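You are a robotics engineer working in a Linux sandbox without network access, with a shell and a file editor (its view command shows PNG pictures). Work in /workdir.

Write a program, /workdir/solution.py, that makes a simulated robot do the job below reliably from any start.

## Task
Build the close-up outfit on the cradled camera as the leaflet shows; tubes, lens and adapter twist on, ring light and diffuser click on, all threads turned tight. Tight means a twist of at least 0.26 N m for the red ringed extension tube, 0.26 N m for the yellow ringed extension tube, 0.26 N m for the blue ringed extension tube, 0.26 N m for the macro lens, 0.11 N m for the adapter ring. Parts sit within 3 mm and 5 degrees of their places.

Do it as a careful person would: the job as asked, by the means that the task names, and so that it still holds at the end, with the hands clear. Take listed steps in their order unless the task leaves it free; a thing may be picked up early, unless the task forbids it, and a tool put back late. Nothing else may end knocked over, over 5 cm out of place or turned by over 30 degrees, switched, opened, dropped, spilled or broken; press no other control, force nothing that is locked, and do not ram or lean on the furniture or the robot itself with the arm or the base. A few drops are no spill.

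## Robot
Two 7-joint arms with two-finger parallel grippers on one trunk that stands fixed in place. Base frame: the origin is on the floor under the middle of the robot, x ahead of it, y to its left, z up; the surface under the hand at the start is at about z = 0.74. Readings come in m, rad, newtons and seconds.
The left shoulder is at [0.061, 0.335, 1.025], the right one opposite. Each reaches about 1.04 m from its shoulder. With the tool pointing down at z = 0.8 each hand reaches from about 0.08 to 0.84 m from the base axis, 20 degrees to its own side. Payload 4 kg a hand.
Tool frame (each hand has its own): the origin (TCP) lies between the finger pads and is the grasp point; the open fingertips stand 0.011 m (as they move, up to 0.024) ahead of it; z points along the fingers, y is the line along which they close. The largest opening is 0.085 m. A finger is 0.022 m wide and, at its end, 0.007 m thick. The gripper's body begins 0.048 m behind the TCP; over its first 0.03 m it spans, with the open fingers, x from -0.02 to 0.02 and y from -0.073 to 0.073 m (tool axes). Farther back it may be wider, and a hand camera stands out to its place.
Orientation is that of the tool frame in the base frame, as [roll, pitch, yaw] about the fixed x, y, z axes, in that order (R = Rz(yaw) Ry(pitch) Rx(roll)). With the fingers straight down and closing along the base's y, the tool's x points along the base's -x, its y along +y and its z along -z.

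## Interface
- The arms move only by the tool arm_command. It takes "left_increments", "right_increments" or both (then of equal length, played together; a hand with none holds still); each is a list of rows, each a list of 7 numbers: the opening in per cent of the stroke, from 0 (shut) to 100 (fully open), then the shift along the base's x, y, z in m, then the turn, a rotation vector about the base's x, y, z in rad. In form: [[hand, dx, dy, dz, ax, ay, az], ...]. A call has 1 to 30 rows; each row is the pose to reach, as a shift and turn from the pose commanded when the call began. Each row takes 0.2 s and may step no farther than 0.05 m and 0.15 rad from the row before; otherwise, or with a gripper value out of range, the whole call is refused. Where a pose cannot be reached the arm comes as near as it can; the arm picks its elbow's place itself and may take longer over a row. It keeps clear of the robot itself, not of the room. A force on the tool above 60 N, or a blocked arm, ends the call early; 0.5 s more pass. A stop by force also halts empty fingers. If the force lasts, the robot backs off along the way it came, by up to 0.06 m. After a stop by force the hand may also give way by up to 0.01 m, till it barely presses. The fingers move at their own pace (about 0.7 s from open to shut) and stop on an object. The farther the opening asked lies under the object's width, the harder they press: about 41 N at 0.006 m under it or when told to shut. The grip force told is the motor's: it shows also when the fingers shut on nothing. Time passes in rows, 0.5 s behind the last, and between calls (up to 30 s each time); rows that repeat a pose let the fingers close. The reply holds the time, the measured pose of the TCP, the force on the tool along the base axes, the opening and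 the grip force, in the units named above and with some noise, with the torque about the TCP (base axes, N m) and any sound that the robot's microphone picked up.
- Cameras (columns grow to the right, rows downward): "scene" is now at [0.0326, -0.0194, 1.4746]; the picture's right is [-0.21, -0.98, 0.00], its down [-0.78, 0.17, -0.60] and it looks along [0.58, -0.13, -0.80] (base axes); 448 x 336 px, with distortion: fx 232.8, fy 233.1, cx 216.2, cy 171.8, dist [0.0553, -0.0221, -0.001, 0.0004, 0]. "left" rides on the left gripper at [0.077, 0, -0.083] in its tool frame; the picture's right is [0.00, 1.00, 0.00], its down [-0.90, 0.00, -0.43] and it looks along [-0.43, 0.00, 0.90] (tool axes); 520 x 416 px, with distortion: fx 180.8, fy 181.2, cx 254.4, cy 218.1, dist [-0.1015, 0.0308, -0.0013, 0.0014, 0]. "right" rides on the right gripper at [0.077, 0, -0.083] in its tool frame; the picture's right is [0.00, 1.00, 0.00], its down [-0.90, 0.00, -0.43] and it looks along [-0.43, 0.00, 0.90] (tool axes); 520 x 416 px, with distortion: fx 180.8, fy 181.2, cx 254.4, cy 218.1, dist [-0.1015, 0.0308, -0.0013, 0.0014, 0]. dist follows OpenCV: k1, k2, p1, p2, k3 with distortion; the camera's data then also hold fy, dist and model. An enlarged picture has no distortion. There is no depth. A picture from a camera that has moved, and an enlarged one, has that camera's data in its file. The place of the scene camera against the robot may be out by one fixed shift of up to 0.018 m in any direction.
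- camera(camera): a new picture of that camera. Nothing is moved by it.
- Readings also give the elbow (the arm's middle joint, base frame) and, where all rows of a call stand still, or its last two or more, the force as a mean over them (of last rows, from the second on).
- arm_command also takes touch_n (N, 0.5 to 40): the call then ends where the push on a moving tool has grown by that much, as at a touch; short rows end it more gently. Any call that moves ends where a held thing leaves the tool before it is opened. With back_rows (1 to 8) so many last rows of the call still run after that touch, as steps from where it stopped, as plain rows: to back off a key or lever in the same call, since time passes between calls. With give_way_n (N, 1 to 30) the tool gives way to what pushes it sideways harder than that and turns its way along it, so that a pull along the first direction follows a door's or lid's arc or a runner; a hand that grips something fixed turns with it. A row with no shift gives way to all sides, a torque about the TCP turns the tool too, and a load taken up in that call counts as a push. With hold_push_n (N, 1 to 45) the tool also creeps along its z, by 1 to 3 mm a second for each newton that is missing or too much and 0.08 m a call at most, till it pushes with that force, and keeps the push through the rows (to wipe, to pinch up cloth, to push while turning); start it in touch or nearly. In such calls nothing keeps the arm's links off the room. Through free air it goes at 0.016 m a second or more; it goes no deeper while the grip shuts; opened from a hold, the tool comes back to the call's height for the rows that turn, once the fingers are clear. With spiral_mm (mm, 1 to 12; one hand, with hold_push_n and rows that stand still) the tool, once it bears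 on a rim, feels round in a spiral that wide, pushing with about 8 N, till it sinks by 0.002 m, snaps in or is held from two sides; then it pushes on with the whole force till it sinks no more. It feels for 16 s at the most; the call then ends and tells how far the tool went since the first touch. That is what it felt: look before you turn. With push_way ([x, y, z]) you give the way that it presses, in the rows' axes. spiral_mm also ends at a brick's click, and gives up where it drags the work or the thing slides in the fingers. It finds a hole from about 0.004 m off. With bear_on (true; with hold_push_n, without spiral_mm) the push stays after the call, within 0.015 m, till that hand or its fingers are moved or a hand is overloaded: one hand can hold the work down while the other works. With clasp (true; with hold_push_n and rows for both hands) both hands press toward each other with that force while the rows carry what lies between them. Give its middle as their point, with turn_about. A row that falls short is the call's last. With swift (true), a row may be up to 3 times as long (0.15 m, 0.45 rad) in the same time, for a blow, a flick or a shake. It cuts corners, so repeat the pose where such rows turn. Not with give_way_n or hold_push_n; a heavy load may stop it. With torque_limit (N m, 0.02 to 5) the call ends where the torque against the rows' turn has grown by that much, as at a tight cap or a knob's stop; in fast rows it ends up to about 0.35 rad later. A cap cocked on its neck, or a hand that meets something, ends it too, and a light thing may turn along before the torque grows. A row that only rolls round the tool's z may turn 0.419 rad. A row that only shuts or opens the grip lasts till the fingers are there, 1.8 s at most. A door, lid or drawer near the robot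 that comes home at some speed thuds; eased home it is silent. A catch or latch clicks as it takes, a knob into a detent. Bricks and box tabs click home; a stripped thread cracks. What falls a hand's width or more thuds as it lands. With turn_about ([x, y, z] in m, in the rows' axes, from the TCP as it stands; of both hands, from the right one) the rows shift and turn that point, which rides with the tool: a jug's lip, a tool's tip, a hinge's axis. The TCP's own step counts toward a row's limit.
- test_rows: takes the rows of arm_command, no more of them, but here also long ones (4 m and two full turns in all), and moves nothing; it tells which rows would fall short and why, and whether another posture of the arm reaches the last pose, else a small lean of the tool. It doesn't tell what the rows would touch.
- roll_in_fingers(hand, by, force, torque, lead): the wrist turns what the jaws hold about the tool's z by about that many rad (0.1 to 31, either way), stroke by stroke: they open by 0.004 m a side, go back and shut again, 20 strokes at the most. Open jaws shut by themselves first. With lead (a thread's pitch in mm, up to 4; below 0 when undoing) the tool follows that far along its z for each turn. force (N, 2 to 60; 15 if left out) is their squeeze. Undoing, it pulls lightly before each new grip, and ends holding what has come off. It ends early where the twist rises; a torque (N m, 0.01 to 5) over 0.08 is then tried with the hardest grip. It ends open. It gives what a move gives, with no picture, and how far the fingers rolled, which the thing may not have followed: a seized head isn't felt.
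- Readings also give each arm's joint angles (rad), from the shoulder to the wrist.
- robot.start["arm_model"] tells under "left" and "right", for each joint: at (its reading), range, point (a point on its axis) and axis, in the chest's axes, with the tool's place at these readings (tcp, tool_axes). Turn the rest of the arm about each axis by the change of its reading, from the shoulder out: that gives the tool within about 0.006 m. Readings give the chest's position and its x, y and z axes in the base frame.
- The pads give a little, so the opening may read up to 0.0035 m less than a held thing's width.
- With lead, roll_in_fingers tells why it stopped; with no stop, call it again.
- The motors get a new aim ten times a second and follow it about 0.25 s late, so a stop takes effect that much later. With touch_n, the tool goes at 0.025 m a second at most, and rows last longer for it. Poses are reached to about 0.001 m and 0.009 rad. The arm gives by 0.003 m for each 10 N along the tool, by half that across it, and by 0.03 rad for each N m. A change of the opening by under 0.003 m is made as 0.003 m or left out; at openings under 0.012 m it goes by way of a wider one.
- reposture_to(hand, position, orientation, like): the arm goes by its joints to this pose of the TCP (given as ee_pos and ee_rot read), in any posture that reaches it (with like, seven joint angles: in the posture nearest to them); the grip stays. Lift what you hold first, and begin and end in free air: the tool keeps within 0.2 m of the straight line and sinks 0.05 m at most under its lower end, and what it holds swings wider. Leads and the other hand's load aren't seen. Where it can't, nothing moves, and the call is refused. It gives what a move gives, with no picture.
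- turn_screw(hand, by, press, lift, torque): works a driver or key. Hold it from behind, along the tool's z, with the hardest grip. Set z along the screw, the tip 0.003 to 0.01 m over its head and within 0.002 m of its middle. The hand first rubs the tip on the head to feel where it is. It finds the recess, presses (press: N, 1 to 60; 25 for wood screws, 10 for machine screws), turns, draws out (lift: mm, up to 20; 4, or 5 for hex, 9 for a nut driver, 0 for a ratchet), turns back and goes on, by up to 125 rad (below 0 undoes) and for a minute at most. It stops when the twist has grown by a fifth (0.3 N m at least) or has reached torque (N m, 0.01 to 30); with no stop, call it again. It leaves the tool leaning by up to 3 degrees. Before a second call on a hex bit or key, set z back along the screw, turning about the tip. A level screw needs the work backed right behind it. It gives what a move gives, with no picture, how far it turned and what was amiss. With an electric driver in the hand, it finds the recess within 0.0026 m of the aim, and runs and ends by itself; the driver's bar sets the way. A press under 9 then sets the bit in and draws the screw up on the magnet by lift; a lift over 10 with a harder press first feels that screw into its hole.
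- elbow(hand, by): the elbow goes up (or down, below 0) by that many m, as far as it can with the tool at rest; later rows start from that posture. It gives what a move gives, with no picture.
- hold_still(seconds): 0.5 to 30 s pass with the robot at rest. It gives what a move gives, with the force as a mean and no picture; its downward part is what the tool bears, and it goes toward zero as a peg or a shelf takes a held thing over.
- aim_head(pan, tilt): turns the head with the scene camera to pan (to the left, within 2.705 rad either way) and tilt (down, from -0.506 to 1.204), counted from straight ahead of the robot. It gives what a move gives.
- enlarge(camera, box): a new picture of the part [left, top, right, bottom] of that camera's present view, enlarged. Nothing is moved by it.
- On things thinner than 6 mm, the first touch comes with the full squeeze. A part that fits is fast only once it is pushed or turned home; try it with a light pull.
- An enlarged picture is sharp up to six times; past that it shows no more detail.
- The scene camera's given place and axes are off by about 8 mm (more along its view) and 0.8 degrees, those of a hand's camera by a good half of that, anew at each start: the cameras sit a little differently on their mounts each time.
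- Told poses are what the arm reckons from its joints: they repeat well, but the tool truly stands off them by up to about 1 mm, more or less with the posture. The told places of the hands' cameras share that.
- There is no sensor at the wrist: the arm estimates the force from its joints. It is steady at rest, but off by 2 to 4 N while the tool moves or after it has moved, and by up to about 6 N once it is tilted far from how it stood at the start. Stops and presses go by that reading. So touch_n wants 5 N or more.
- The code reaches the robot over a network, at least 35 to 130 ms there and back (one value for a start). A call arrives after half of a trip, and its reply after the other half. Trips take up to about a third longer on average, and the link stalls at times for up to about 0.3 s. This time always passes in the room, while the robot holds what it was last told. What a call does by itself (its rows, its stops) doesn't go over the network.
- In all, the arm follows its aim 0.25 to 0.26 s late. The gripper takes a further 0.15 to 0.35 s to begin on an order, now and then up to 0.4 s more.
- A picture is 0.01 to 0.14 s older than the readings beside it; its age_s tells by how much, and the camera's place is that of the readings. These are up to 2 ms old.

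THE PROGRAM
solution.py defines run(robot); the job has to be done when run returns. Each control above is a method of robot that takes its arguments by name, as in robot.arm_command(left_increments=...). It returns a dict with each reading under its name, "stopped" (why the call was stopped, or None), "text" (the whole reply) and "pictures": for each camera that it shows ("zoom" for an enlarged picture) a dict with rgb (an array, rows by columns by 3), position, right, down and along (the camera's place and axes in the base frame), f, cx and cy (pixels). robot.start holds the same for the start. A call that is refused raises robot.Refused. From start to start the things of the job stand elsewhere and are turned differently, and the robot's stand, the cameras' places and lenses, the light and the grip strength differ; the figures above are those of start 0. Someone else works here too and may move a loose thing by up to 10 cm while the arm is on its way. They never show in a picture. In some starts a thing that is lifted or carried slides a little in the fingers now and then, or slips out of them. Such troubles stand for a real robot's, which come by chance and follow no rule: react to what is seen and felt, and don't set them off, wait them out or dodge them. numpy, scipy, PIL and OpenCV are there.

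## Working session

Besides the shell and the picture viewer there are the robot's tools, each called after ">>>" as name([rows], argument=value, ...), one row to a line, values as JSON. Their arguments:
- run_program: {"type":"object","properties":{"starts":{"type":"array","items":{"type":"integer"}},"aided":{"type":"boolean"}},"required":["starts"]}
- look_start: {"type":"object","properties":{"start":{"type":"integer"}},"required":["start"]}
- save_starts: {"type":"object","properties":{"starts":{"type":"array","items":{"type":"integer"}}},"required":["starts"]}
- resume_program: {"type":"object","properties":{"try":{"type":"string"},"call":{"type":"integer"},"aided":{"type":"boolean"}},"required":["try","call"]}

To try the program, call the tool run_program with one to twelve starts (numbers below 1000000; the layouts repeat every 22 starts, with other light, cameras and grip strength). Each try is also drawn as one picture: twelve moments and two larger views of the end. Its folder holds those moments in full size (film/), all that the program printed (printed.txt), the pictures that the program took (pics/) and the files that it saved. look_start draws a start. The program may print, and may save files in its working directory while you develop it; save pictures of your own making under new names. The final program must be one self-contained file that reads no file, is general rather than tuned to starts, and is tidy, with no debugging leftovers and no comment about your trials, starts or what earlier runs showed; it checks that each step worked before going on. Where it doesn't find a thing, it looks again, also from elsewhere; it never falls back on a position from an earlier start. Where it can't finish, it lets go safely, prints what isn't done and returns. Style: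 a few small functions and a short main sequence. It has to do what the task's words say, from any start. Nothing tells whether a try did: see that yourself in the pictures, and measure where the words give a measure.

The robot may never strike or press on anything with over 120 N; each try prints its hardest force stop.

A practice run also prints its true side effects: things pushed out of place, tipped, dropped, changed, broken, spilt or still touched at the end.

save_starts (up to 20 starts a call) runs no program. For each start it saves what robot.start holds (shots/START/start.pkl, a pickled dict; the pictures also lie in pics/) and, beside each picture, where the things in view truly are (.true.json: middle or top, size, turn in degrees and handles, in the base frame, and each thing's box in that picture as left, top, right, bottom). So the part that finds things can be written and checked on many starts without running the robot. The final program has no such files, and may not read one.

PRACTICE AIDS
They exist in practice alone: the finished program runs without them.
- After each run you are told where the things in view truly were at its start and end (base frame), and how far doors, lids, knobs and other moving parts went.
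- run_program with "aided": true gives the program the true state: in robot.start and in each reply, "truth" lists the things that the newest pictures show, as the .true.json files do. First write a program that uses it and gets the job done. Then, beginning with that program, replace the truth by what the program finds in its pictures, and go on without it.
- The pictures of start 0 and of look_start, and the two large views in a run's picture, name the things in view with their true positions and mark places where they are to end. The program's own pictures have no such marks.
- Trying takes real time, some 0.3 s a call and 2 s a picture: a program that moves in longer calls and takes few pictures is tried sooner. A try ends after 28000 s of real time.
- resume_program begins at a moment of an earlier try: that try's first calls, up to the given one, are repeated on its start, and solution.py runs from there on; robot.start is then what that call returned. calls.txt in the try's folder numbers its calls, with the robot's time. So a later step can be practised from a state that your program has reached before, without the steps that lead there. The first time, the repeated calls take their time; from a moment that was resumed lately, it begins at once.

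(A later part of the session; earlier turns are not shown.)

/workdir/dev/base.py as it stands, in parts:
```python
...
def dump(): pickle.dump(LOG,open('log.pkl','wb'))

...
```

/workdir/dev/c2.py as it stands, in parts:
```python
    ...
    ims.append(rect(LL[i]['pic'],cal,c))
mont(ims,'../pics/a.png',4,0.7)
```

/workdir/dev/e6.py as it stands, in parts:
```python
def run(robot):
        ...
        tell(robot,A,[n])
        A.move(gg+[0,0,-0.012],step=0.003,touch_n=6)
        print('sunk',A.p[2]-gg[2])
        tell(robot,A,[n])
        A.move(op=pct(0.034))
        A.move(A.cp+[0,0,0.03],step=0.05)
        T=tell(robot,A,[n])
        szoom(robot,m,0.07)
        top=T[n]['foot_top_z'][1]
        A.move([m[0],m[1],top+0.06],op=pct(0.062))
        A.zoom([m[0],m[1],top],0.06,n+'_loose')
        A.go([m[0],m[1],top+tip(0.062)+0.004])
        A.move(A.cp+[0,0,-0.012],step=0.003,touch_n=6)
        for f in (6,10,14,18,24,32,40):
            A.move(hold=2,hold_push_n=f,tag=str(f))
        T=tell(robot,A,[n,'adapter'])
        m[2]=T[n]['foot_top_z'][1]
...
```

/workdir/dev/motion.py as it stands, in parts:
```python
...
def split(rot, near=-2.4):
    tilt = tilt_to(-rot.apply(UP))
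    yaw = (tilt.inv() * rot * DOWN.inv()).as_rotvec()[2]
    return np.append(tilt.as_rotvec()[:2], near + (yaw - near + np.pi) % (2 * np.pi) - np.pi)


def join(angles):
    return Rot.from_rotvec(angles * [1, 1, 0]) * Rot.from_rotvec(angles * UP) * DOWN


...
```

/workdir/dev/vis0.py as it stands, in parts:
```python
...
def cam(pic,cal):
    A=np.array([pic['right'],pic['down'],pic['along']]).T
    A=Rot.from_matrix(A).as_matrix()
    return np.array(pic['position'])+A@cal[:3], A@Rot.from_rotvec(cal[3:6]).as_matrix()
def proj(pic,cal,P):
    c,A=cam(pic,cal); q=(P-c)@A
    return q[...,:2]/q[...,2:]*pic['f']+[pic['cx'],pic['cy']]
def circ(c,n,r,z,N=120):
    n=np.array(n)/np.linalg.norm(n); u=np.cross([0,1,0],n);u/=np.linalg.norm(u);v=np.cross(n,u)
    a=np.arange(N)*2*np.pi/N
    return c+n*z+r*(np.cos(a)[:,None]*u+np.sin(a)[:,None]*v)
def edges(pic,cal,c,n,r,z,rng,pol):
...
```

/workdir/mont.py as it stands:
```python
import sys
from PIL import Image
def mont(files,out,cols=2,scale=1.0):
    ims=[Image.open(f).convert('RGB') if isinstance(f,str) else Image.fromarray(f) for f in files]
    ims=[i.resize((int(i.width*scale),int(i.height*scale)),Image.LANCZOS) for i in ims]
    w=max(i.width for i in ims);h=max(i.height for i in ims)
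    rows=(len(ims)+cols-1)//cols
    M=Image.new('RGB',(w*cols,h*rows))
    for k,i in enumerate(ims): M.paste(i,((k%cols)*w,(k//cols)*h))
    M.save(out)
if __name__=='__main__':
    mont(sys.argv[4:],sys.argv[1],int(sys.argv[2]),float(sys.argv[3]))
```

View /workdir/pics/a.png

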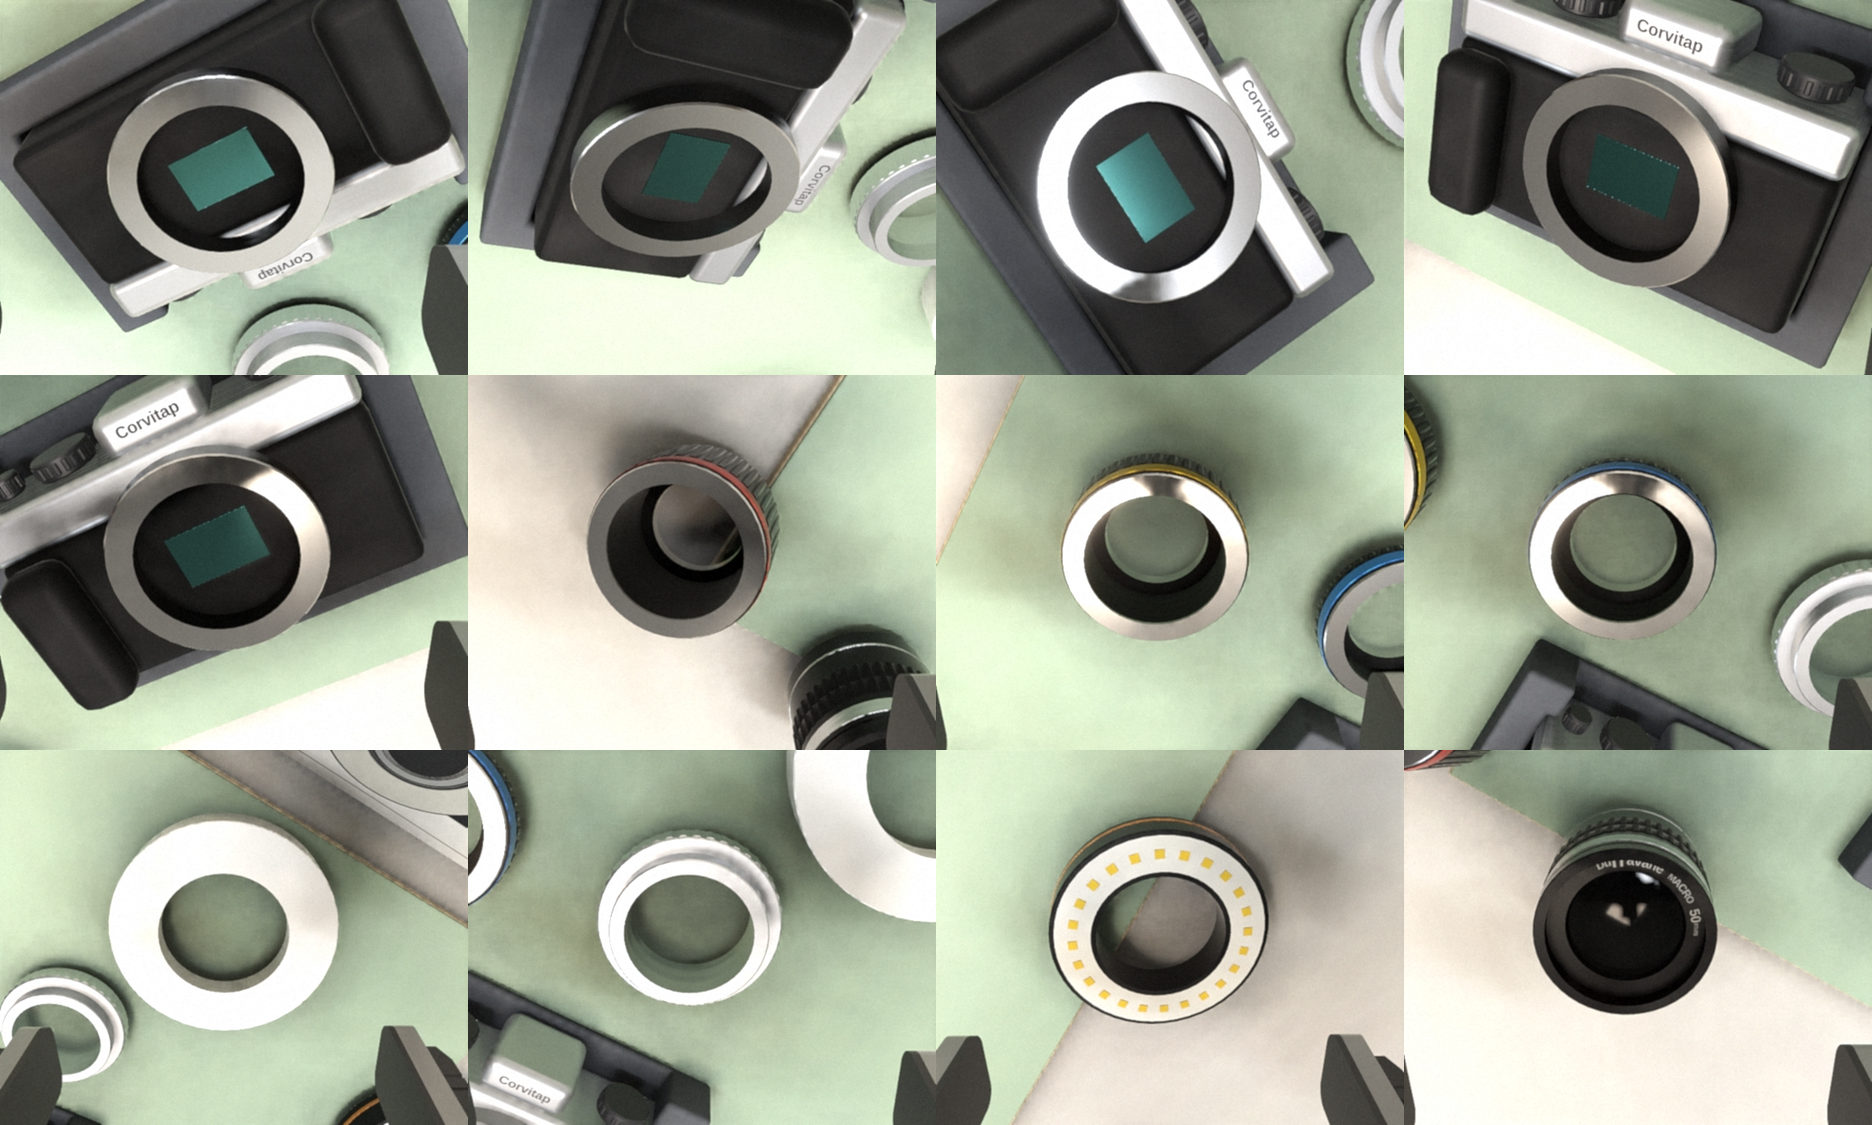

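```bash
cd /workdir/dev && cat > g1.py <<'E'
from vis0 import *
import sys; sys.path.insert(0,'..')
from mont import mont
n=[0,0,1]
def backproj(pic,cal,e,z):
    c,A=cam(pic,cal); f=pic['f']*(1+(cal[6] if len(cal)>6 else 0))
    d=np.c_[(e-[pic['cx'],pic['cy']])/f,np.ones(len(e))]@A.T
    return c+d*((z-c[2])/d[:,2:])
def coarse(pic,cal,c0,ri,ro,R=0.02):
    g=np.log(cv2.GaussianBlur(pic['rgb'].astype(np.float32).mean(2),(0,0),1.5)+20)
    best=None
    G=np.array([[dx,dy,0] for dx in np.arange(-R,R,.001) for dy in np.arange(-R,R,.001)])+c0
    def val(r):
        p=proj(pic,cal,G[:,None]+circ(np.zeros(3),n,r,0,40)).astype(np.float32); return cv2.remap(g,p[...,0],p[...,1],1)
    sc=(np.minimum(abs(val(ri+.0012)-val(ri-.0012)),.4)+np.minimum(abs(val(ro-.0012)-val(ro+.0012)),.4)).mean(1)
    return G[sc.argmax()]
out={}
for s in (0,5,7,11,13,15):
    L=[l for l in pickle.load(open(f'../runs/014_start{s}/log.pkl','rb')) if l['tag']=='mount']
    m=np.array(L[0]['truth']['cradled']['centre'])+[-0.007,-0.004,0.0175]
    x=np.r_[np.zeros(6),m,0.0208,0.0288,0]
    cs=[coarse(l['pic'],x[:6],m,x[9],x[10]) for l in L]
    obs=[[edges(l['pic'],x[:6],c,n,r,0,8,pol) for r,pol in((x[9],1),(x[10],-1))] for l,c in zip(L,cs)]
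    for usef in (0,1):
        def res(x):
            o2=[]
            for l,o in zip(L,obs):
                for (e,nn,ok),r in zip(o,x[9:11]):
                    P=backproj(l['pic'],np.r_[x[:6],x[11]*usef],e[ok],x[8]); o2.append((np.linalg.norm(P[:,:2]-x[6:8],axis=1)-r)*1000)
            return o2
        for it,rng in enumerate([6,4,3,3] if not usef else [0]):
            x=least_squares(lambda x:np.concatenate(res(x)),x,loss='cauchy',f_scale=0.2,x_scale=0.001).x
            if rng: obs=[[edges(l['pic'],x[:6],x[6:9],n,r,0,rng,pol) for r,pol in((x[9],1),(x[10],-1))] for l in L]
        y=x.copy(); y[6:9]-=m
        print(s,(y*1000).round(2),np.median(abs(np.concatenate(res(x)))).round(3),[round(float(np.median(abs(r))),2) for r in res(x)])
        if not usef: out[s]=x.copy()
pickle.dump(out,open('cal6.pkl','wb'))
E
python3 g1.py
```

```text
0 [  1.9   -0.27  -5.39  -0.02  12.42 -26.49  -0.53   0.5   -0.72  21.39  28.75   0.  ] 0.142 [0.2, 0.07, 0.63, 0.43, 0.08, 0.08, 0.17, 0.17, 0.05, 0.21]
0 [  1.1    2.15  -9.77  12.99  16.21 -34.36  -0.55   0.45  -1.09  20.72  27.86  57.22] 0.122 [0.22, 0.07, 0.37, 0.37, 0.05, 0.07, 0.18, 0.18, 0.07, 0.29]
5 [-1.08  3.21  8.94  9.29  4.3  -8.98 -0.15 -0.2  -0.32 21.28 28.63  0.  ] 0.093 [0.09, 0.17, 0.12, 0.09, 0.04, 0.13, 0.07, 0.11, 0.08, 0.12]
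5 [-1.09  2.95  9.53  7.75  4.35 -8.76 -0.15 -0.2  -0.28 21.36 28.75 -7.39] 0.095 [0.09, 0.17, 0.12, 0.09, 0.05, 0.12, 0.07, 0.12, 0.09, 0.12]
7 [ 0.21  5.51 -4.14 11.64 -9.52 -0.83 -0.51  0.27 -2.12 21.16 28.47  0.  ] 0.123 [0.05, 0.12, 0.17, 0.16, 0.1, 0.14, 0.53, 0.58, 0.08, 0.09]
7 [  0.77   4.65  -2.39   6.95 -12.92   5.44  -0.52   0.28  -2.12  21.35  28.73 -18.3 ] 0.129 [0.05, 0.11, 0.14, 0.18, 0.12, 0.12, 0.53, 0.63, 0.06, 0.09]
11 [ 0.1   0.22  7.87  8.79  4.58 -4.86  0.05  0.52 -1.23 21.09 28.28  0.  ] 0.125 [0.11, 0.11, 0.04, 0.35, 0.1, 0.1, 0.22, 0.24, 0.12, 0.18]
11 [ 0.05  0.45  7.35 10.06  4.86 -5.38  0.06  0.52 -1.25 21.01 28.19  6.53] 0.126 [0.1, 0.12, 0.05, 0.36, 0.1, 0.11, 0.22, 0.23, 0.11, 0.18]
13 [  4.62   2.96   3.82  14.46 -17.05  14.85  -0.52   0.22  -0.44  21.26  28.57   0.  ] 0.116 [0.17, 0.27, 0.22, 0.11, 0.05, 0.08, 0.17, 0.13, 0.1, 0.06]
13 [  3.84   3.69   2.78  18.93 -12.35   6.51  -0.47   0.18  -0.59  21.04  28.25  17.49] 0.113 [0.16, 0.3, 0.2, 0.13, 0.04, 0.08, 0.14, 0.13, 0.11, 0.06]
15 [ -6.65  -1.65   2.     5.72   5.16 -12.39   0.52   0.35  -0.73  21.3   28.57   0.  ] 0.103 [0.02, 0.22, 0.17, 0.2, 0.08, 0.1, 0.06, 0.23, 0.05, 0.17]
15 [ -6.91  -0.99   0.51   9.12   6.8  -15.16   0.51   0.35  -0.8   21.12  28.32  17.34] 0.106 [0.03, 0.23, 0.16, 0.18, 0.07, 0.1, 0.07, 0.21, 0.05, 0.17]
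```

```bash
cd /workdir/dev && cat > g2.py <<'E'
from vis0 import *
import sys; sys.path.insert(0,'..')
from mont import mont
exec(open('g1.py').read().split('out={}')[0].split("n=[0,0,1]")[1]); n=[0,0,1]
cals=pickle.load(open('cal6.pkl','rb'))
H=dict(red=.041,yellow=.025,blue=.018,macro=.06,adapter=.02,ring=.017,diffuser=.017)
R0=dict(red=(.0208,.028),yellow=(.0208,.028),blue=(.0208,.028),macro=(.025,.028),adapter=(.02,.024),ring=(.027,.041),diffuser=(.0265,.047))
POL=dict(macro=(0,0))
ims=[]
for name in H:
    rr=[]; first=True
    for s in cals:
        cal=cals[s][:6]
        for l in pickle.load(open(f'../runs/014_start{s}/log.pkl','rb')):
            if l['tag']!=name: continue
            t=l['truth'][name]
            if t['tilt']>0: continue
            m=np.array(t['centre']); m[2]=round(t['foot_top_z'][0],3)+H[name]
            pic=l['pic']; c=coarse(pic,cal,m,*R0[name],R=0.004)
            x=np.r_[c[:2],R0[name]]
            for rng in (6,4,3):
                obs=[edges(pic,cal,np.r_[x[:2],m[2]],n,r,0,rng,pol) for r,pol in zip(x[2:],POL.get(name,(1,-1)))]
                def res(x): return np.concatenate([(np.linalg.norm(backproj(pic,cal,e[ok],m[2])[:,:2]-x[:2],axis=1)-r)*1000 for (e,nn,ok),r in zip(obs,x[2:])])
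                x=least_squares(res,x,loss='cauchy',f_scale=0.15,x_scale=0.001).x
            rr.append(np.r_[(x[:2]-m[:2]),x[2:]]*1000)
            if len(rr) in (1,4):
                r=np.arange(0.015,0.05,0.0001); a=np.linspace(0,2*np.pi,300)
                cc,A=cam(pic,cal); a0=np.arctan2(*(cc-m)[1::-1]); a=a+a0-np.pi
                P=np.stack([x[0]+r[None]*np.cos(a)[:,None],x[1]+r[None]*np.sin(a)[:,None],np.full((300,len(r)),m[2])],-1)
                p=proj(pic,cal,P).astype(np.float32); im=cv2.remap(pic['rgb'],p[...,0],p[...,1],1)
                for k in range(0,350,10): im[:(12 if k%50==0 else 5),k]=(255,0,255)
                cv2.putText(im,'%s %.0f deg'%(name,np.degrees(np.arctan2(np.hypot(*(cc-m)[:2]),(cc-m)[2]))),(5,290),0,.5,(255,0,0))
                ims.append(im)
    rr=np.array(rr); print(name,len(rr),rr.mean(0).round(2),rr.std(0).round(2))
mont(ims,'../pics/a.png',4,1.3)
E
python3 g2.py
```

```text
red 10 [ 0.16  0.68 21.02 27.25] [0.56 0.46 0.12 0.13]
yellow 8 [ 0.07  0.55 21.07 27.33] [0.55 0.59 0.15 0.24]
blue 10 [-0.29  0.46 20.97 27.3 ] [0.61 0.64 0.17 0.24]
macro 10 [-0.48  1.28 25.08 27.48] [1.36 1.28 1.09 0.15]
adapter 12 [-0.04  0.4  19.54 23.67] [0.65 0.51 0.13 0.17]
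ring 8 [ 0.22  0.35 26.81 40.2 ] [0.69 0.43 0.18 0.27]
diffuser 12 [ 0.04  0.52 26.39 46.06] [0.63 0.41 0.17 0.33]
```

View /workdir/pics/a.png

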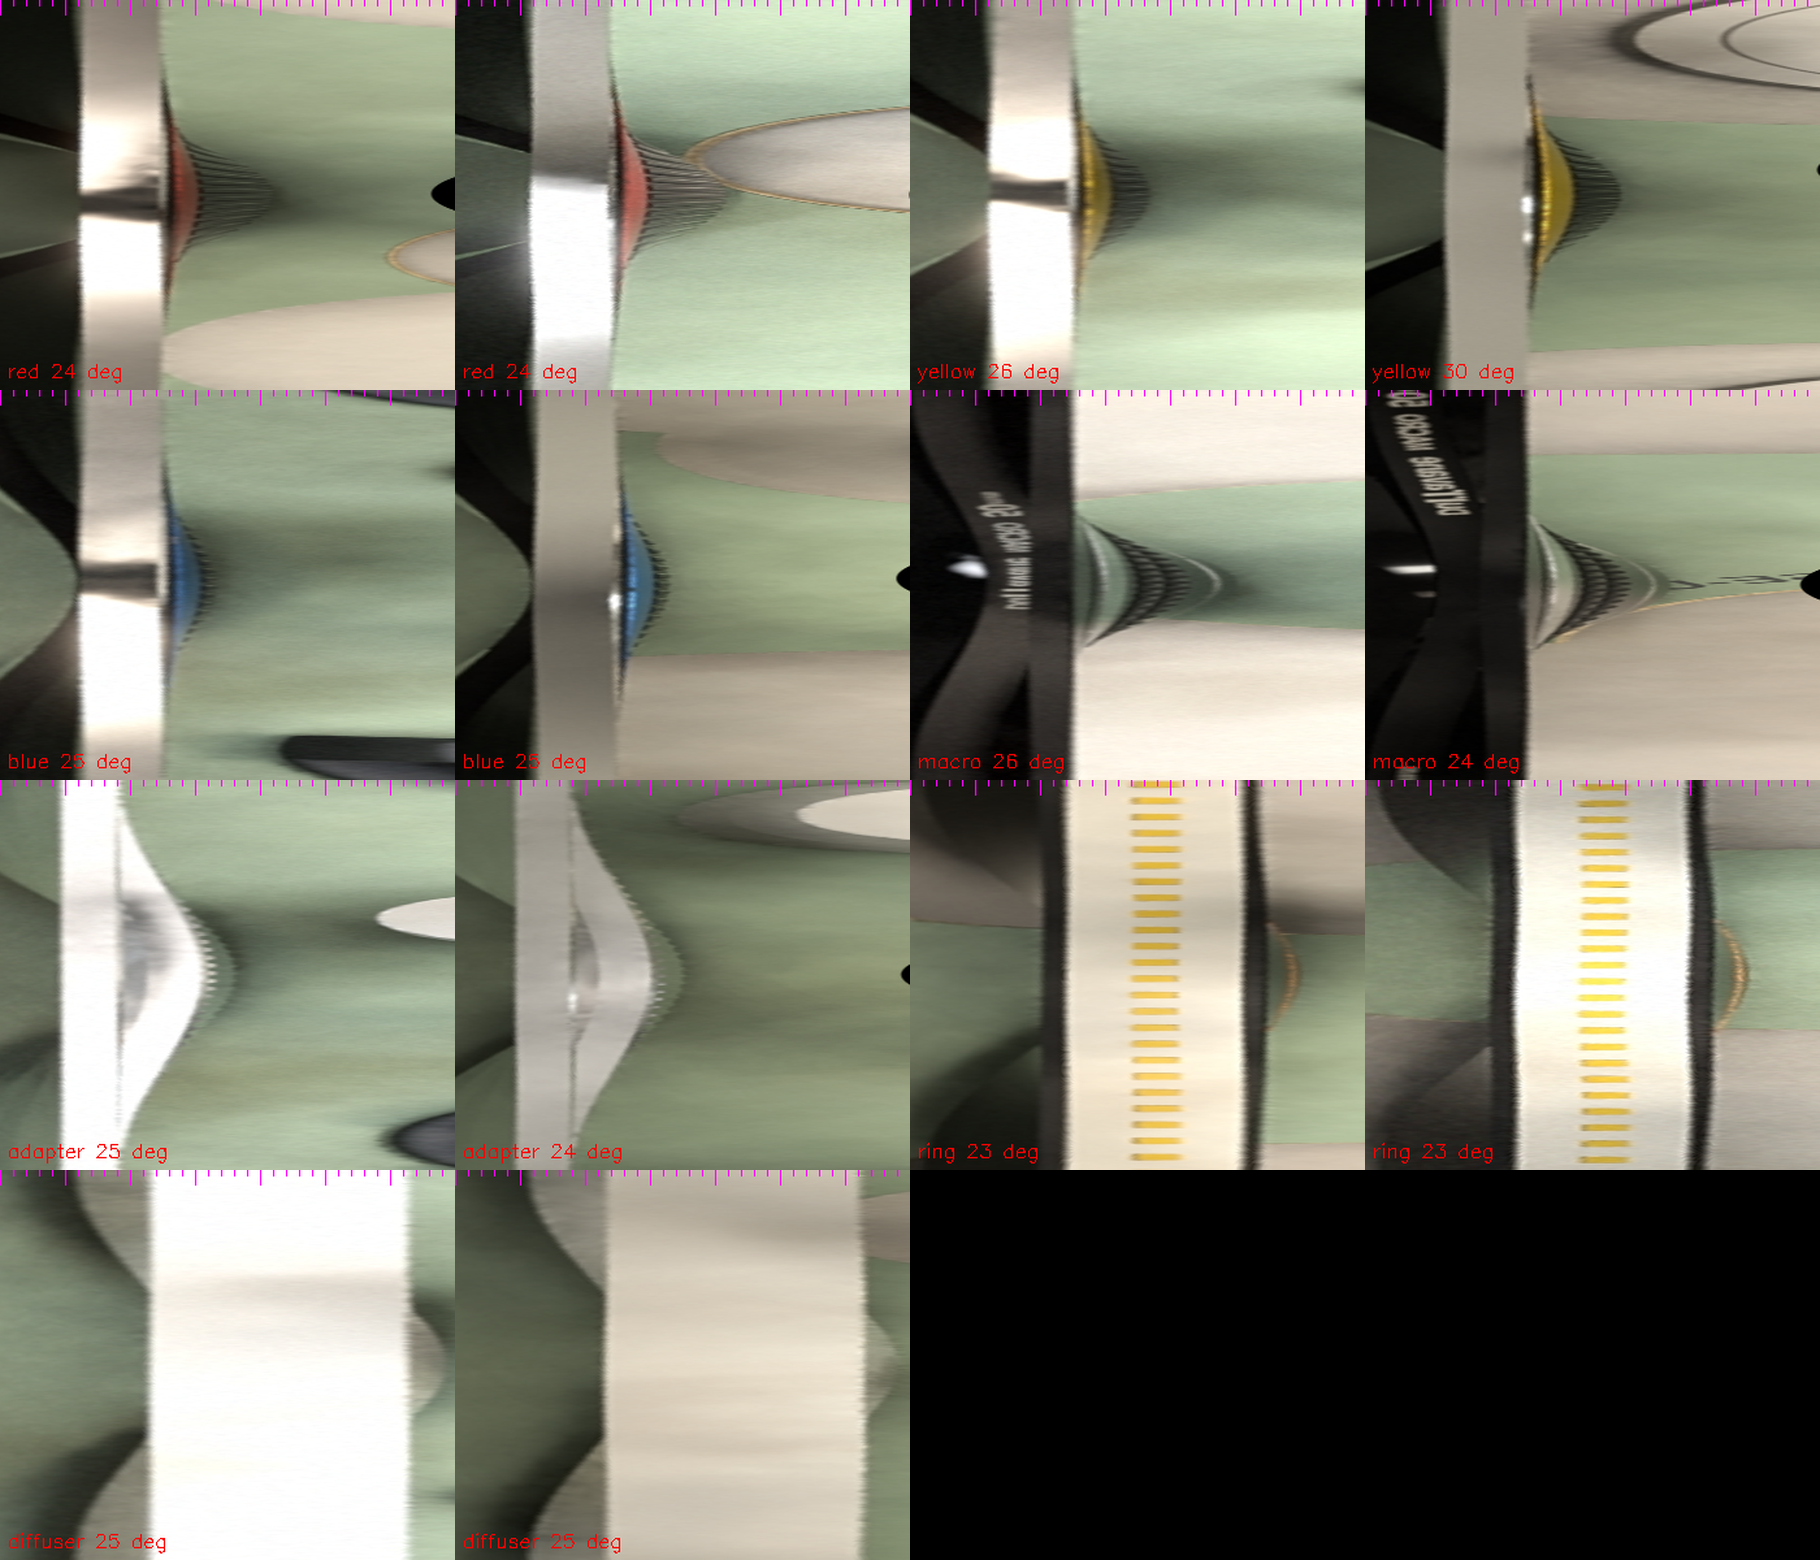

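```bash
cd /workdir && python3 - <<'E'
import pickle,sys
from mont import mont
L=pickle.load(open('runs/010_start21/log.pkl','rb'))+pickle.load(open('runs/013_start21/log.pkl','rb'))
print([(l['tag'],round(l['pic']['f'])) for l in L]); print(L[0].keys())
mont([l['pic']['rgb'] for l in L],'pics/a.png',6,0.62)
E
cat dev/e4.py | head -80
```

```text
[('red', 733), ('red_held', 518), ('red_held', 518), ('red_on', 732), ('yellow', 738), ('yellow_held', 553), ('yellow_held', 553), ('yellow_on', 732), ('blue', 733), ('blue_held', 579), ('blue_held', 578), ('blue_on', 734), ('macro', 735), ('macro_held', 503), ('macro_held', 503), ('macro_on', 734), ('adapter', 738), ('adapter_held', 561), ('adapter_held', 561), ('adapter_on', 732), ('ring', 560), ('ring_held', 398), ('ring_held', 398), ('ring_loose', 539), ('ring_on', 479), ('diffuser', 557), ('diffuser_held', 398), ('diffuser_held', 398), ('diffuser_loose', 539), ('diffuser_on', 484)]
dict_keys(['tag', 'hand', 'pic', 'p', 'R', 'truth', 'keys'])
def run(robot):
    T=truth(robot.start)
    A=Arm(robot,'right'); L=Arm(robot,'left')
    L.move([0.35,0.5,1.05],yawR(-0.6),step=0.05)
    A.call('reposture_to',hand='right',position=[0.5,-0.2,1.03],orientation=[np.pi,0,np.pi],like=[-0.25,0.52,-0.88,1.40,0.40,1.41,2.5])
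    print(A.r['right_joint angles'])
    m=np.array([0.540,-0.1185,0.7915])
    for n,depth,yaw,tq in [('red',0.022,0,.55),('yellow',0.015,0,.55),('blue',0.010,0,.55),('macro',0.025,0,.55),('adapter',0.0135,-2.9,0)]:
        print('=====',n)
        c=np.array(T[n]['centre']); top=T[n]['foot_top_z'][1]
        safe=max(m[2]+0.04,top+0.06)
        A.move([c[0],c[1],safe],yawR(yaw),op=88,step=0.05)
        T.update(tell(robot,A,[n])); c=np.array(T[n]['centre']); top=T[n]['foot_top_z'][1]; H=T[n]['size'][2]
        A.move([c[0],c[1],top+0.06],step=0.05)
        A.zoom([c[0],c[1],top],0.045,n)
        z=top-depth+tip(0.056)
        A.move([c[0],c[1],z],step=0.03)
        A.move(op=0)
        zz=z-(top-H)+m[2]
        A.move([c[0],c[1],zz+0.025],step=0.05)
        A.zoom(A.p+[0,0,top-z],0.04,n+'_held')
        A.move([m[0],m[1],zz+0.025],DOWN if n!='adapter' else yawR(-1.5),step=0.05)
        A.zoom(A.p+[0,0,top-z],0.04,n+'_held')
        A.move([m[0],m[1],zz+0.003],step=0.025)
        A.move([m[0],m[1],zz-0.012],step=0.005,touch_n=8)
        print('sunk',A.p[2]-zz)
        A.move(hold=2,hold_push_n=8)
        if not tq: break
        A.move(R=yawR(-1.6),astep=0.1,torque_limit=tq)
        A.move(op=88)
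        T.update(tell(robot,A,[n,'cradled']))
        m[2]=T[n]['foot_top_z'][1]
        A.move([m[0],m[1],m[2]+0.06],step=0.05)
        A.zoom(m,0.045,n+'_on')
        szoom(robot,m+[0,0,0.08],0.16)
    dump()
```

View /workdir/pics/a.png

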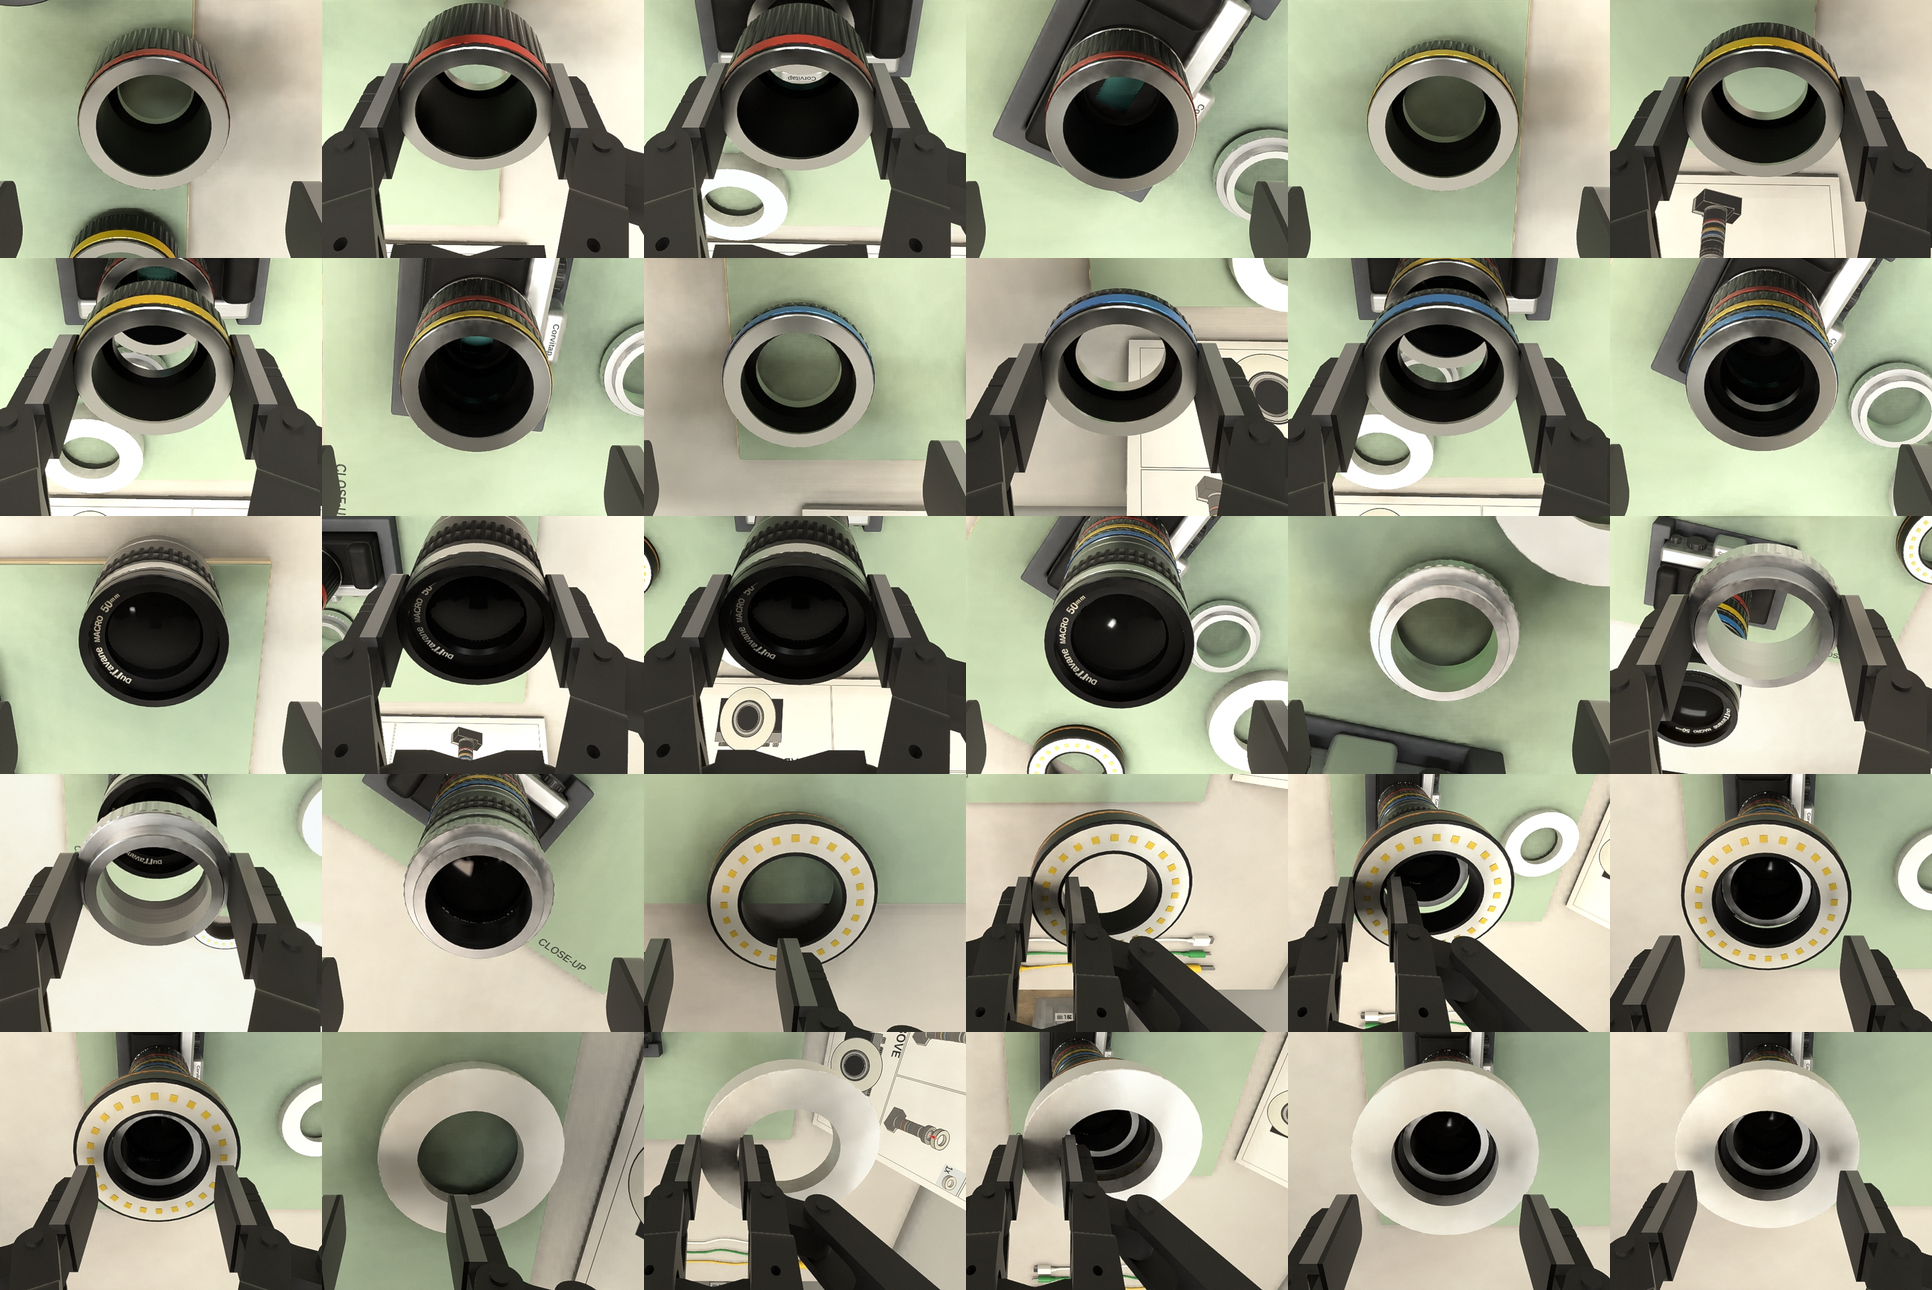

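```bash
cd /workdir/dev && cat > head.py <<'E'
from collections import namedtuple

import cv2
import numpy as np
from scipy.optimize import least_squares
from scipy.spatial.transform import Rotation as Rot

UP = np.array([0.0, 0.0, 1.0])
RANDOM = np.random.default_rng(0)

# A rim is a sharp circular edge (radius, depth under the top). A mark is a circle of known colour
# (radius, depth, weights on log RGB, least value).
Part = namedtuple("Part", "name height sink radius rims mark grip torque")
TUBE = [(0.0211, 0), (0.0274, 0)]
MOUNT = Part("camera mount", 0.04, 0, 0.029, [(0.0213, 0), (0.0287, 0)], (0.003, 0.004, (-1, 0.5, 0.5), 0.25), 0, 0)
PARTS = [
    Part("red tube", 0.041, 0.005, 0.029, TUBE, (0.028, 0.004, (1, -1, 0), 0.35), 0.022, 0.42),
    Part("yellow tube", 0.025, 0.005, 0.029, TUBE, (0.028, 0.004, (0.3, 0.7, -1), 0.5), 0.015, 0.42),
    Part("blue tube", 0.018, 0.005, 0.029, TUBE, (0.028, 0.004, (-0.7, -0.3, 1), 0.3), 0.010, 0.42),
    Part("macro lens", 0.060, 0.005, 0.029, [(0.0275, 0)], (0.012, 0, (0, -1, 0), 0.5), 0.025, 0.42),
    Part("adapter ring", 0.020, 0.004, 0.029, [(0.0196, 0), (0.0238, 0)], (0.022, 0, (0, 1, 0), -0.3), 0.0135, 0.22),
    Part("ring light", 0.017, 0.007, 0.043, [(0.027, 0), (0.0404, 0)], (0.034, 0, (0.5, 0.5, -1), 0.15), 0.007, 0),
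    Part("diffuser", 0.017, 0.007, 0.047, [(0.0265, 0), (0.0463, 0)], (0.036, 0, (0, 1, 0), 0.0), 0.007, 0),
]
E
cat > vision.py <<'E'


def tilt(pose):
    """A pose is the middle of a part's top and the x and y of the turn that tilts its axis."""
    return Rot.from_rotvec(np.insert(pose[..., 3:5], 2, 0, axis=-1))


class View:
    """An enlarged picture, with the camera's place corrected by its mounting error."""

    def __init__(self, picture, error):
        axes = Rot.from_matrix(np.transpose([picture[key] for key in ("right", "down", "along")]))
        self.eye = picture["position"] + axes.apply(error[:3])
        self.axes = (axes * Rot.from_rotvec(error[3:])).as_matrix()
        self.f, self.middle = picture["f"], picture["cx"] + 1j * picture["cy"]
        self.colour = cv2.GaussianBlur(np.log((picture["rgb"] + 30.0) / 160).astype(np.float32), (0, 0), 0.7)
        slopes = cv2.Sobel(self.colour, -1, 1, 0) + 1j * cv2.Sobel(self.colour, -1, 0, 1)
        edges = (slopes ** 2).sum(axis=2)
        edges /= cv2.dilate(abs(edges), np.ones((5, 5))) + 8 * np.median(abs(edges))
        self.edges = np.dstack([edges.real, edges.imag])

    def circles(self, poses, radius, depth, count):
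        """The pixels (column + i row) of one circle of a part at each pose, and how its wall faces the camera."""
        angles = np.linspace(0, 2 * np.pi, count, endpoint=False)
        turns = self.axes.T @ tilt(poses).as_matrix()
        spokes = turns[:, :, :2] @ [np.cos(angles), np.sin(angles)]
        points = ((poses[:, :3] - self.eye) @ self.axes - depth * turns[:, :, 2])[:, :, None] + radius * spokes
        pixels = self.middle + self.f * (points[:, 0] + 1j * points[:, 1]) / points[:, 2]
        return pixels, -(points * spokes).sum(axis=1)

    def match(self, part, poses, blur, count):
        edges, total = cv2.GaussianBlur(self.edges, (0, 0), blur) * np.hypot(1, blur), 0
        for radius, depth in part.rims:
            pixels, facing = self.circles(poses, radius, depth, count)
            along = np.roll(pixels, 1, axis=1) - np.roll(pixels, -1, axis=1)
            found = sample(edges, pixels) @ np.array([1, 1j], np.complex64)
            seen = (facing > 0) | (depth == 0)
            total += (seen * -(found * along.conj() / along).real).sum(axis=1) / (seen.sum(axis=1) + 1)
        return total / len(part.rims)

    def marked(self, part, poses, blur=1):
        radius, depth, weights, least = part.mark
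        likeness = np.clip(self.colour @ np.float32(weights) - least + 0.1, 0, 0.2) * 5
        likeness = cv2.dilate(likeness, np.ones((int(2 * blur) | 1,) * 2))
        pixels, facing = self.circles(poses, radius, depth, 24)
        values = sample(likeness, pixels)
        return np.sort(values, axis=1)[:, -6 if depth else 0:].mean(axis=1)


def sample(image, pixels):
    return np.concatenate([cv2.remap(image, rows.real.astype(np.float32), rows.imag.astype(np.float32), cv2.INTER_LINEAR)
                           for rows in np.array_split(pixels, len(pixels) // 30000 + 1)])


def fit(part, view, guess, spread, draws=3000):
    """Breeds poses within guess +- spread till the part's rims lie on the picture's edges."""
    poses = guess + RANDOM.uniform(-1, 1, (draws, 5)) * spread
    scale = view.f / np.linalg.norm(guess[:3] - view.eye)
    for step in range(36):
        blur = max(0.5, 0.002 * scale * 0.88 ** step)
        merit = view.match(part, poses, blur, 32 if blur > 1.5 else 96) * (0.5 + 0.5 * view.marked(part, poses, blur))
        best = poses[np.argsort(-merit)[:40]]
        a, b, c = best[RANDOM.integers(40, size=(3, 400))]
        jitter = RANDOM.normal(size=(400, 5)) * [1, 1, 2, 40, 40] * blur / scale * 0.85 ** step
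        poses = np.vstack([best, np.clip(a + 0.6 * (b - c) + jitter, guess - spread, guess + spread)])
    return best[0], merit.max()
E
cat > v1.py <<'E'
exec(open('head.py').read()+open('vision.py').read())
import pickle,time,sys
sys.path.insert(0,'..'); from mont import mont
np.set_printoptions(precision=2,suppress=True,linewidth=200)
P=dict(zip(['red','yellow','blue','macro','adapter','ring','diffuser'],PARTS)); P['mount']=MOUNT
def draw(pic,view,part,pose,txt=''):
    im=pic['rgb'].copy()
    for r,d in part.rims+[part.mark[:2]]:
        for p in view.circles(pose[None],r,d,48)[0][0]: cv2.circle(im,(int(round(p.real)),int(round(p.imag))),1,(255,0,255) if (r,d) in part.rims else (0,255,255),-1)
    cv2.putText(im,txt,(5,20),0,.6,(255,0,0),2)
    return im
cals=pickle.load(open('cal6.pkl','rb'))
if __name__=='__main__':
  ims=[]
  for s in map(int,sys.argv[1:]):
    for l in pickle.load(open(f'../runs/014_start{s}/log.pkl','rb')):
        n=l['tag']
        if n not in P: continue
        part=P[n]
        if n=='mount': top=cals[s][6:9]; tt=0
        else:
            t=l['truth'][n]; top=np.array(t['centre'])+[0,0,part.height/2]; tt=t['tilt']
        v=View(l['pic'],cals[s][:6]); out=[]
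        t0=time.time()
        for k in range(2):
            pose,q=fit(part,v,np.r_[top+RANDOM.normal(size=3)*.003,0,0],np.array([.02,.02,.012,.45,.45]))
            out.append(f'{(pose[:3]-top)*1000} {np.degrees(pose[3:])} q={q:.2f} m={v.marked(part,pose[None])[0]:.2f}')
        print(s,n,tt,' | '.join(out),round((time.time()-t0)/2,2))
        ims.append(draw(l['pic'],v,part,pose,f'{n} {q:.2f}'))
  mont(ims[:24],'../pics/a.png',6,.6)
E
python3 v1.py 0 13
```

```text
0 mount 0 [-0.07  0.09  0.62] [0.78 0.3 ] q=0.67 m=1.00 | [-0.05  0.09  0.59] [0.8  0.29] q=0.67 m=1.00 0.21
0 mount 0 [-0.81  0.38 -0.09] [-0.22  1.02] q=0.62 m=0.93 | [-1.76  2.69 -5.48] [-2.38  0.11] q=0.29 m=0.92 0.21
0 mount 0 [-0.12  0.13  0.84] [-0.18 -0.24] q=0.80 m=1.00 | [-0.11  0.13  0.81] [-0.19 -0.25] q=0.80 m=1.00 0.21
0 mount 0 [ 0.08 -0.21  0.69] [ 0.03 -1.16] q=0.70 m=0.95 | [ 0.1  -0.22  0.73] [ 0.04 -1.21] q=0.70 m=0.95 0.21
0 mount 0 [ 0.17 -0.17  0.4 ] [-0.3  -0.88] q=0.68 m=0.95 | [ 0.17 -0.16  0.38] [-0.29 -0.88] q=0.68 m=0.95 0.2
0 red 14 [-0.54  5.1  -1.16] [-14.42   0.3 ] q=0.54 m=0.79 | [-0.56  5.08 -1.21] [-14.36   0.4 ] q=0.54 m=0.79 0.19
0 red 14 [-1.37  5.51 -0.7 ] [-14.43  -2.21] q=0.40 m=0.34 | [-1.37  5.5  -0.71] [-14.36  -2.22] q=0.40 m=0.34 0.2
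0 yellow 0 [-0.    0.62  0.45] [0.1  0.62] q=0.61 m=0.80 | [-0.    0.62  0.45] [0.09 0.64] q=0.61 m=0.80 0.2
0 yellow 0 [-1.09  1.62  0.94] [0.62 0.12] q=0.69 m=0.94 | [-1.09  1.62  0.94] [0.64 0.14] q=0.69 m=0.94 0.21
0 blue 0 [-0.34  0.85  0.29] [ 0.93 -1.24] q=0.61 m=0.74 | [-0.34  0.85  0.29] [ 0.93 -1.23] q=0.61 m=0.74 0.21
0 blue 0 [-0.99  1.23  0.23] [0.55 0.52] q=0.62 m=0.91 | [-1.    1.23  0.24] [0.56 0.48] q=0.62 m=0.91 0.2
0 diffuser 0 [0.06 0.92 0.97] [ 0.23 -0.17] q=0.81 m=1.00 | [0.06 0.92 0.95] [ 0.25 -0.14] q=0.81 m=1.00 0.19
0 diffuser 0 [-0.87  1.53  1.52] [0.42 0.24] q=0.82 m=1.00 | [-0.88  1.54  1.57] [0.46 0.22] q=0.82 m=1.00 0.2
0 adapter 0 [  4.28  -0.99 -15.42] [17.69  3.81] q=0.32 m=0.82 | [12.43  8.42 14.77] [18.23 -9.88] q=0.36 m=0.98 0.19
0 adapter 0 [-2.38  9.71 -7.1 ] [-4.26  7.13] q=0.27 m=0.98 | [ -2.73   8.48 -10.27] [-5.72 -1.03] q=0.27 m=0.98 0.18
0 ring 9 [ 0.85 -0.25  2.03] [10.14  0.37] q=0.63 m=0.99 | [ 0.86 -0.25  2.07] [10.14  0.37] q=0.63 m=0.99 0.18
0 ring 9 [-0.59  0.26  1.25] [9.49 1.09] q=0.65 m=0.99 | [-0.58  0.26  1.23] [9.49 1.07] q=0.65 m=0.99 0.19
0 macro 0 [  0.59   1.75 -11.28] [1.17 0.95] q=0.55 m=1.00 | [  0.79   1.93 -10.45] [1.87 0.73] q=0.54 m=1.00 0.14
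0 macro 0 [-2.81  4.06 -1.06] [ 11.57 -16.5 ] q=0.48 m=1.00 | [-2.8   4.05 -1.11] [ 11.54 -16.53] q=0.48 m=1.00 0.14
13 mount 0 [ 0.17 -0.25 -1.22] [0.06 1.12] q=0.67 m=0.93 | [-6.39  5.87 -0.23] [-20.22   7.99] q=0.24 m=0.86 0.2
13 mount 0 [-0.35  1.09 -5.84] [-0.62  0.8 ] q=0.30 m=0.76 | [-0.37  1.14 -5.78] [-0.59  0.81] q=0.30 m=0.76 0.2
13 mount 0 [ 0.09 -0.04 -0.7 ] [ 0.94 -0.26] q=0.80 m=1.00 | [ 0.09 -0.03 -0.7 ] [ 0.9  -0.25] q=0.80 m=1.00 0.19
13 mount 0 [-1.2   0.39 -5.65] [-3.79 -6.61] q=0.33 m=0.73 | [-1.27  0.43 -5.79] [-3.73 -6.57] q=0.33 m=0.73 0.2
13 mount 0 [-0.86  0.51 -6.34] [-3.51 -9.73] q=0.37 m=0.69 | [-0.86  0.52 -6.34] [-3.43 -9.77] q=0.37 m=0.69 0.2
13 red 0 [-0.09  0.4  -0.17] [ 0.16 -0.29] q=0.55 m=0.74 | [-0.09  0.4  -0.17] [ 0.16 -0.31] q=0.55 m=0.74 0.19
13 red 0 [-0.56  0.18 -0.42] [-0.55  1.06] q=0.69 m=0.99 | [-0.56  0.18 -0.42] [-0.58  0.95] q=0.69 m=0.99 0.19
13 yellow 16 [-0.42  2.89 -2.04] [-13.85   0.29] q=0.57 m=0.86 | [-0.42  2.89 -2.05] [-13.84   0.29] q=0.57 m=0.86 0.2
13 blue 0 [-0.29 -0.58 -0.21] [ 1.66 -0.24] q=0.38 m=0.00 | [-0.29 -0.57 -0.2 ] [ 1.58 -0.32] q=0.38 m=0.00 0.2
13 blue 0 [-0.57 -0.04 -0.36] [0.3  1.26] q=0.66 m=0.91 | [-0.58 -0.03 -0.33] [0.33 1.27] q=0.66 m=0.91 0.19
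13 diffuser 0 [0.11 0.12 0.29] [ 1.43 -0.18] q=0.79 m=1.00 | [ 6.24  4.02 -0.17] [-12.17  21.77] q=0.45 m=1.00 0.18
13 diffuser 0 [-0.85  0.6   0.35] [0.4  1.22] q=0.79 m=1.00 | [-0.85  0.6   0.35] [0.39 1.22] q=0.79 m=1.00 0.2
13 adapter 0 [ 0.06  0.38 -0.16] [ 1.08 -0.63] q=0.68 m=1.00 | [-2.03  0.5  -8.27] [10.84  3.06] q=0.42 m=0.97 0.19
13 adapter 0 [-4.75  9.13 -5.44] [-0.4   5.84] q=0.25 m=0.84 | [ -4.08   7.56 -10.6 ] [-5.25  4.89] q=0.25 m=0.85 0.19
13 ring 9 [ 0.37 -0.97  1.5 ] [10.77 -0.27] q=0.70 m=1.00 | [ 0.37 -0.97  1.5 ] [10.78 -0.28] q=0.70 m=1.00 0.18
13 ring 9 [ 0.1  -1.36  1.71] [9.59 1.09] q=0.73 m=1.00 | [ 0.11 -1.35  1.68] [9.55 1.13] q=0.73 m=1.00 0.17
13 macro 0 [13.17  3.14  4.22] [18.37 25.78] q=0.44 m=0.92 | [13.03  3.12  3.51] [16.37 25.71] q=0.44 m=0.92 0.14
13 macro 0 [-5.85 11.51  1.45] [-25.78  11.92] q=0.38 m=1.00 | [-5.87 11.5   1.46] [-25.74  11.9 ] q=0.38 m=1.00 0.14
```

```bash
cd /workdir/dev && cat > g3.py <<'E'
from v1 import *
ims=[]
def unwrap(pic,v,top,r,txt):
    a0=np.arctan2(*(v.eye-top)[1::-1]); a=a0+np.linspace(-1.5,1.5,300); d=np.arange(-0.005,0.06,0.0002)
    Pn=top+np.stack([r*np.cos(a)[None]+0*d[:,None],r*np.sin(a)[None]+0*d[:,None],-d[:,None]+0*a[None]],-1)
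    q=(Pn-v.eye)@v.axes; px=v.middle+v.f*(q[...,0]+1j*q[...,1])/q[...,2]
    im=sample(pic['rgb'],px)
    for k in range(0,325,25): im[k,:(16 if k%50==25 else 6)]=(255,0,255)
    cv2.putText(im,txt,(25,315),0,.5,(255,0,0),1); return im
for n,r in (('macro',0.0278),('adapter',0.028),('red',.028)):
  c=0
  for s in cals:
    for l in pickle.load(open(f'../runs/014_start{s}/log.pkl','rb')):
        if l['tag']!=n or l['truth'][n]['tilt']>0 or c>=(8 if n=='macro' else 4): continue
        t=l['truth'][n]; part=P[n]; top=np.array(t['centre']); top[2]=t['foot_top_z'][0]+part.height
        v=View(l['pic'],cals[s][:6])
        pose,q=fit(part,v,np.r_[top,0,0],np.array([.002,.002,.001,.01,.01]))
        ims.append(unwrap(l['pic'],v,pose[:3],r,f'{n} {s} {q:.2f}')); c+=1
mont(ims,'../pics/a.png',4,1.3)
E
python3 g3.py
```

```text
(no output)
```

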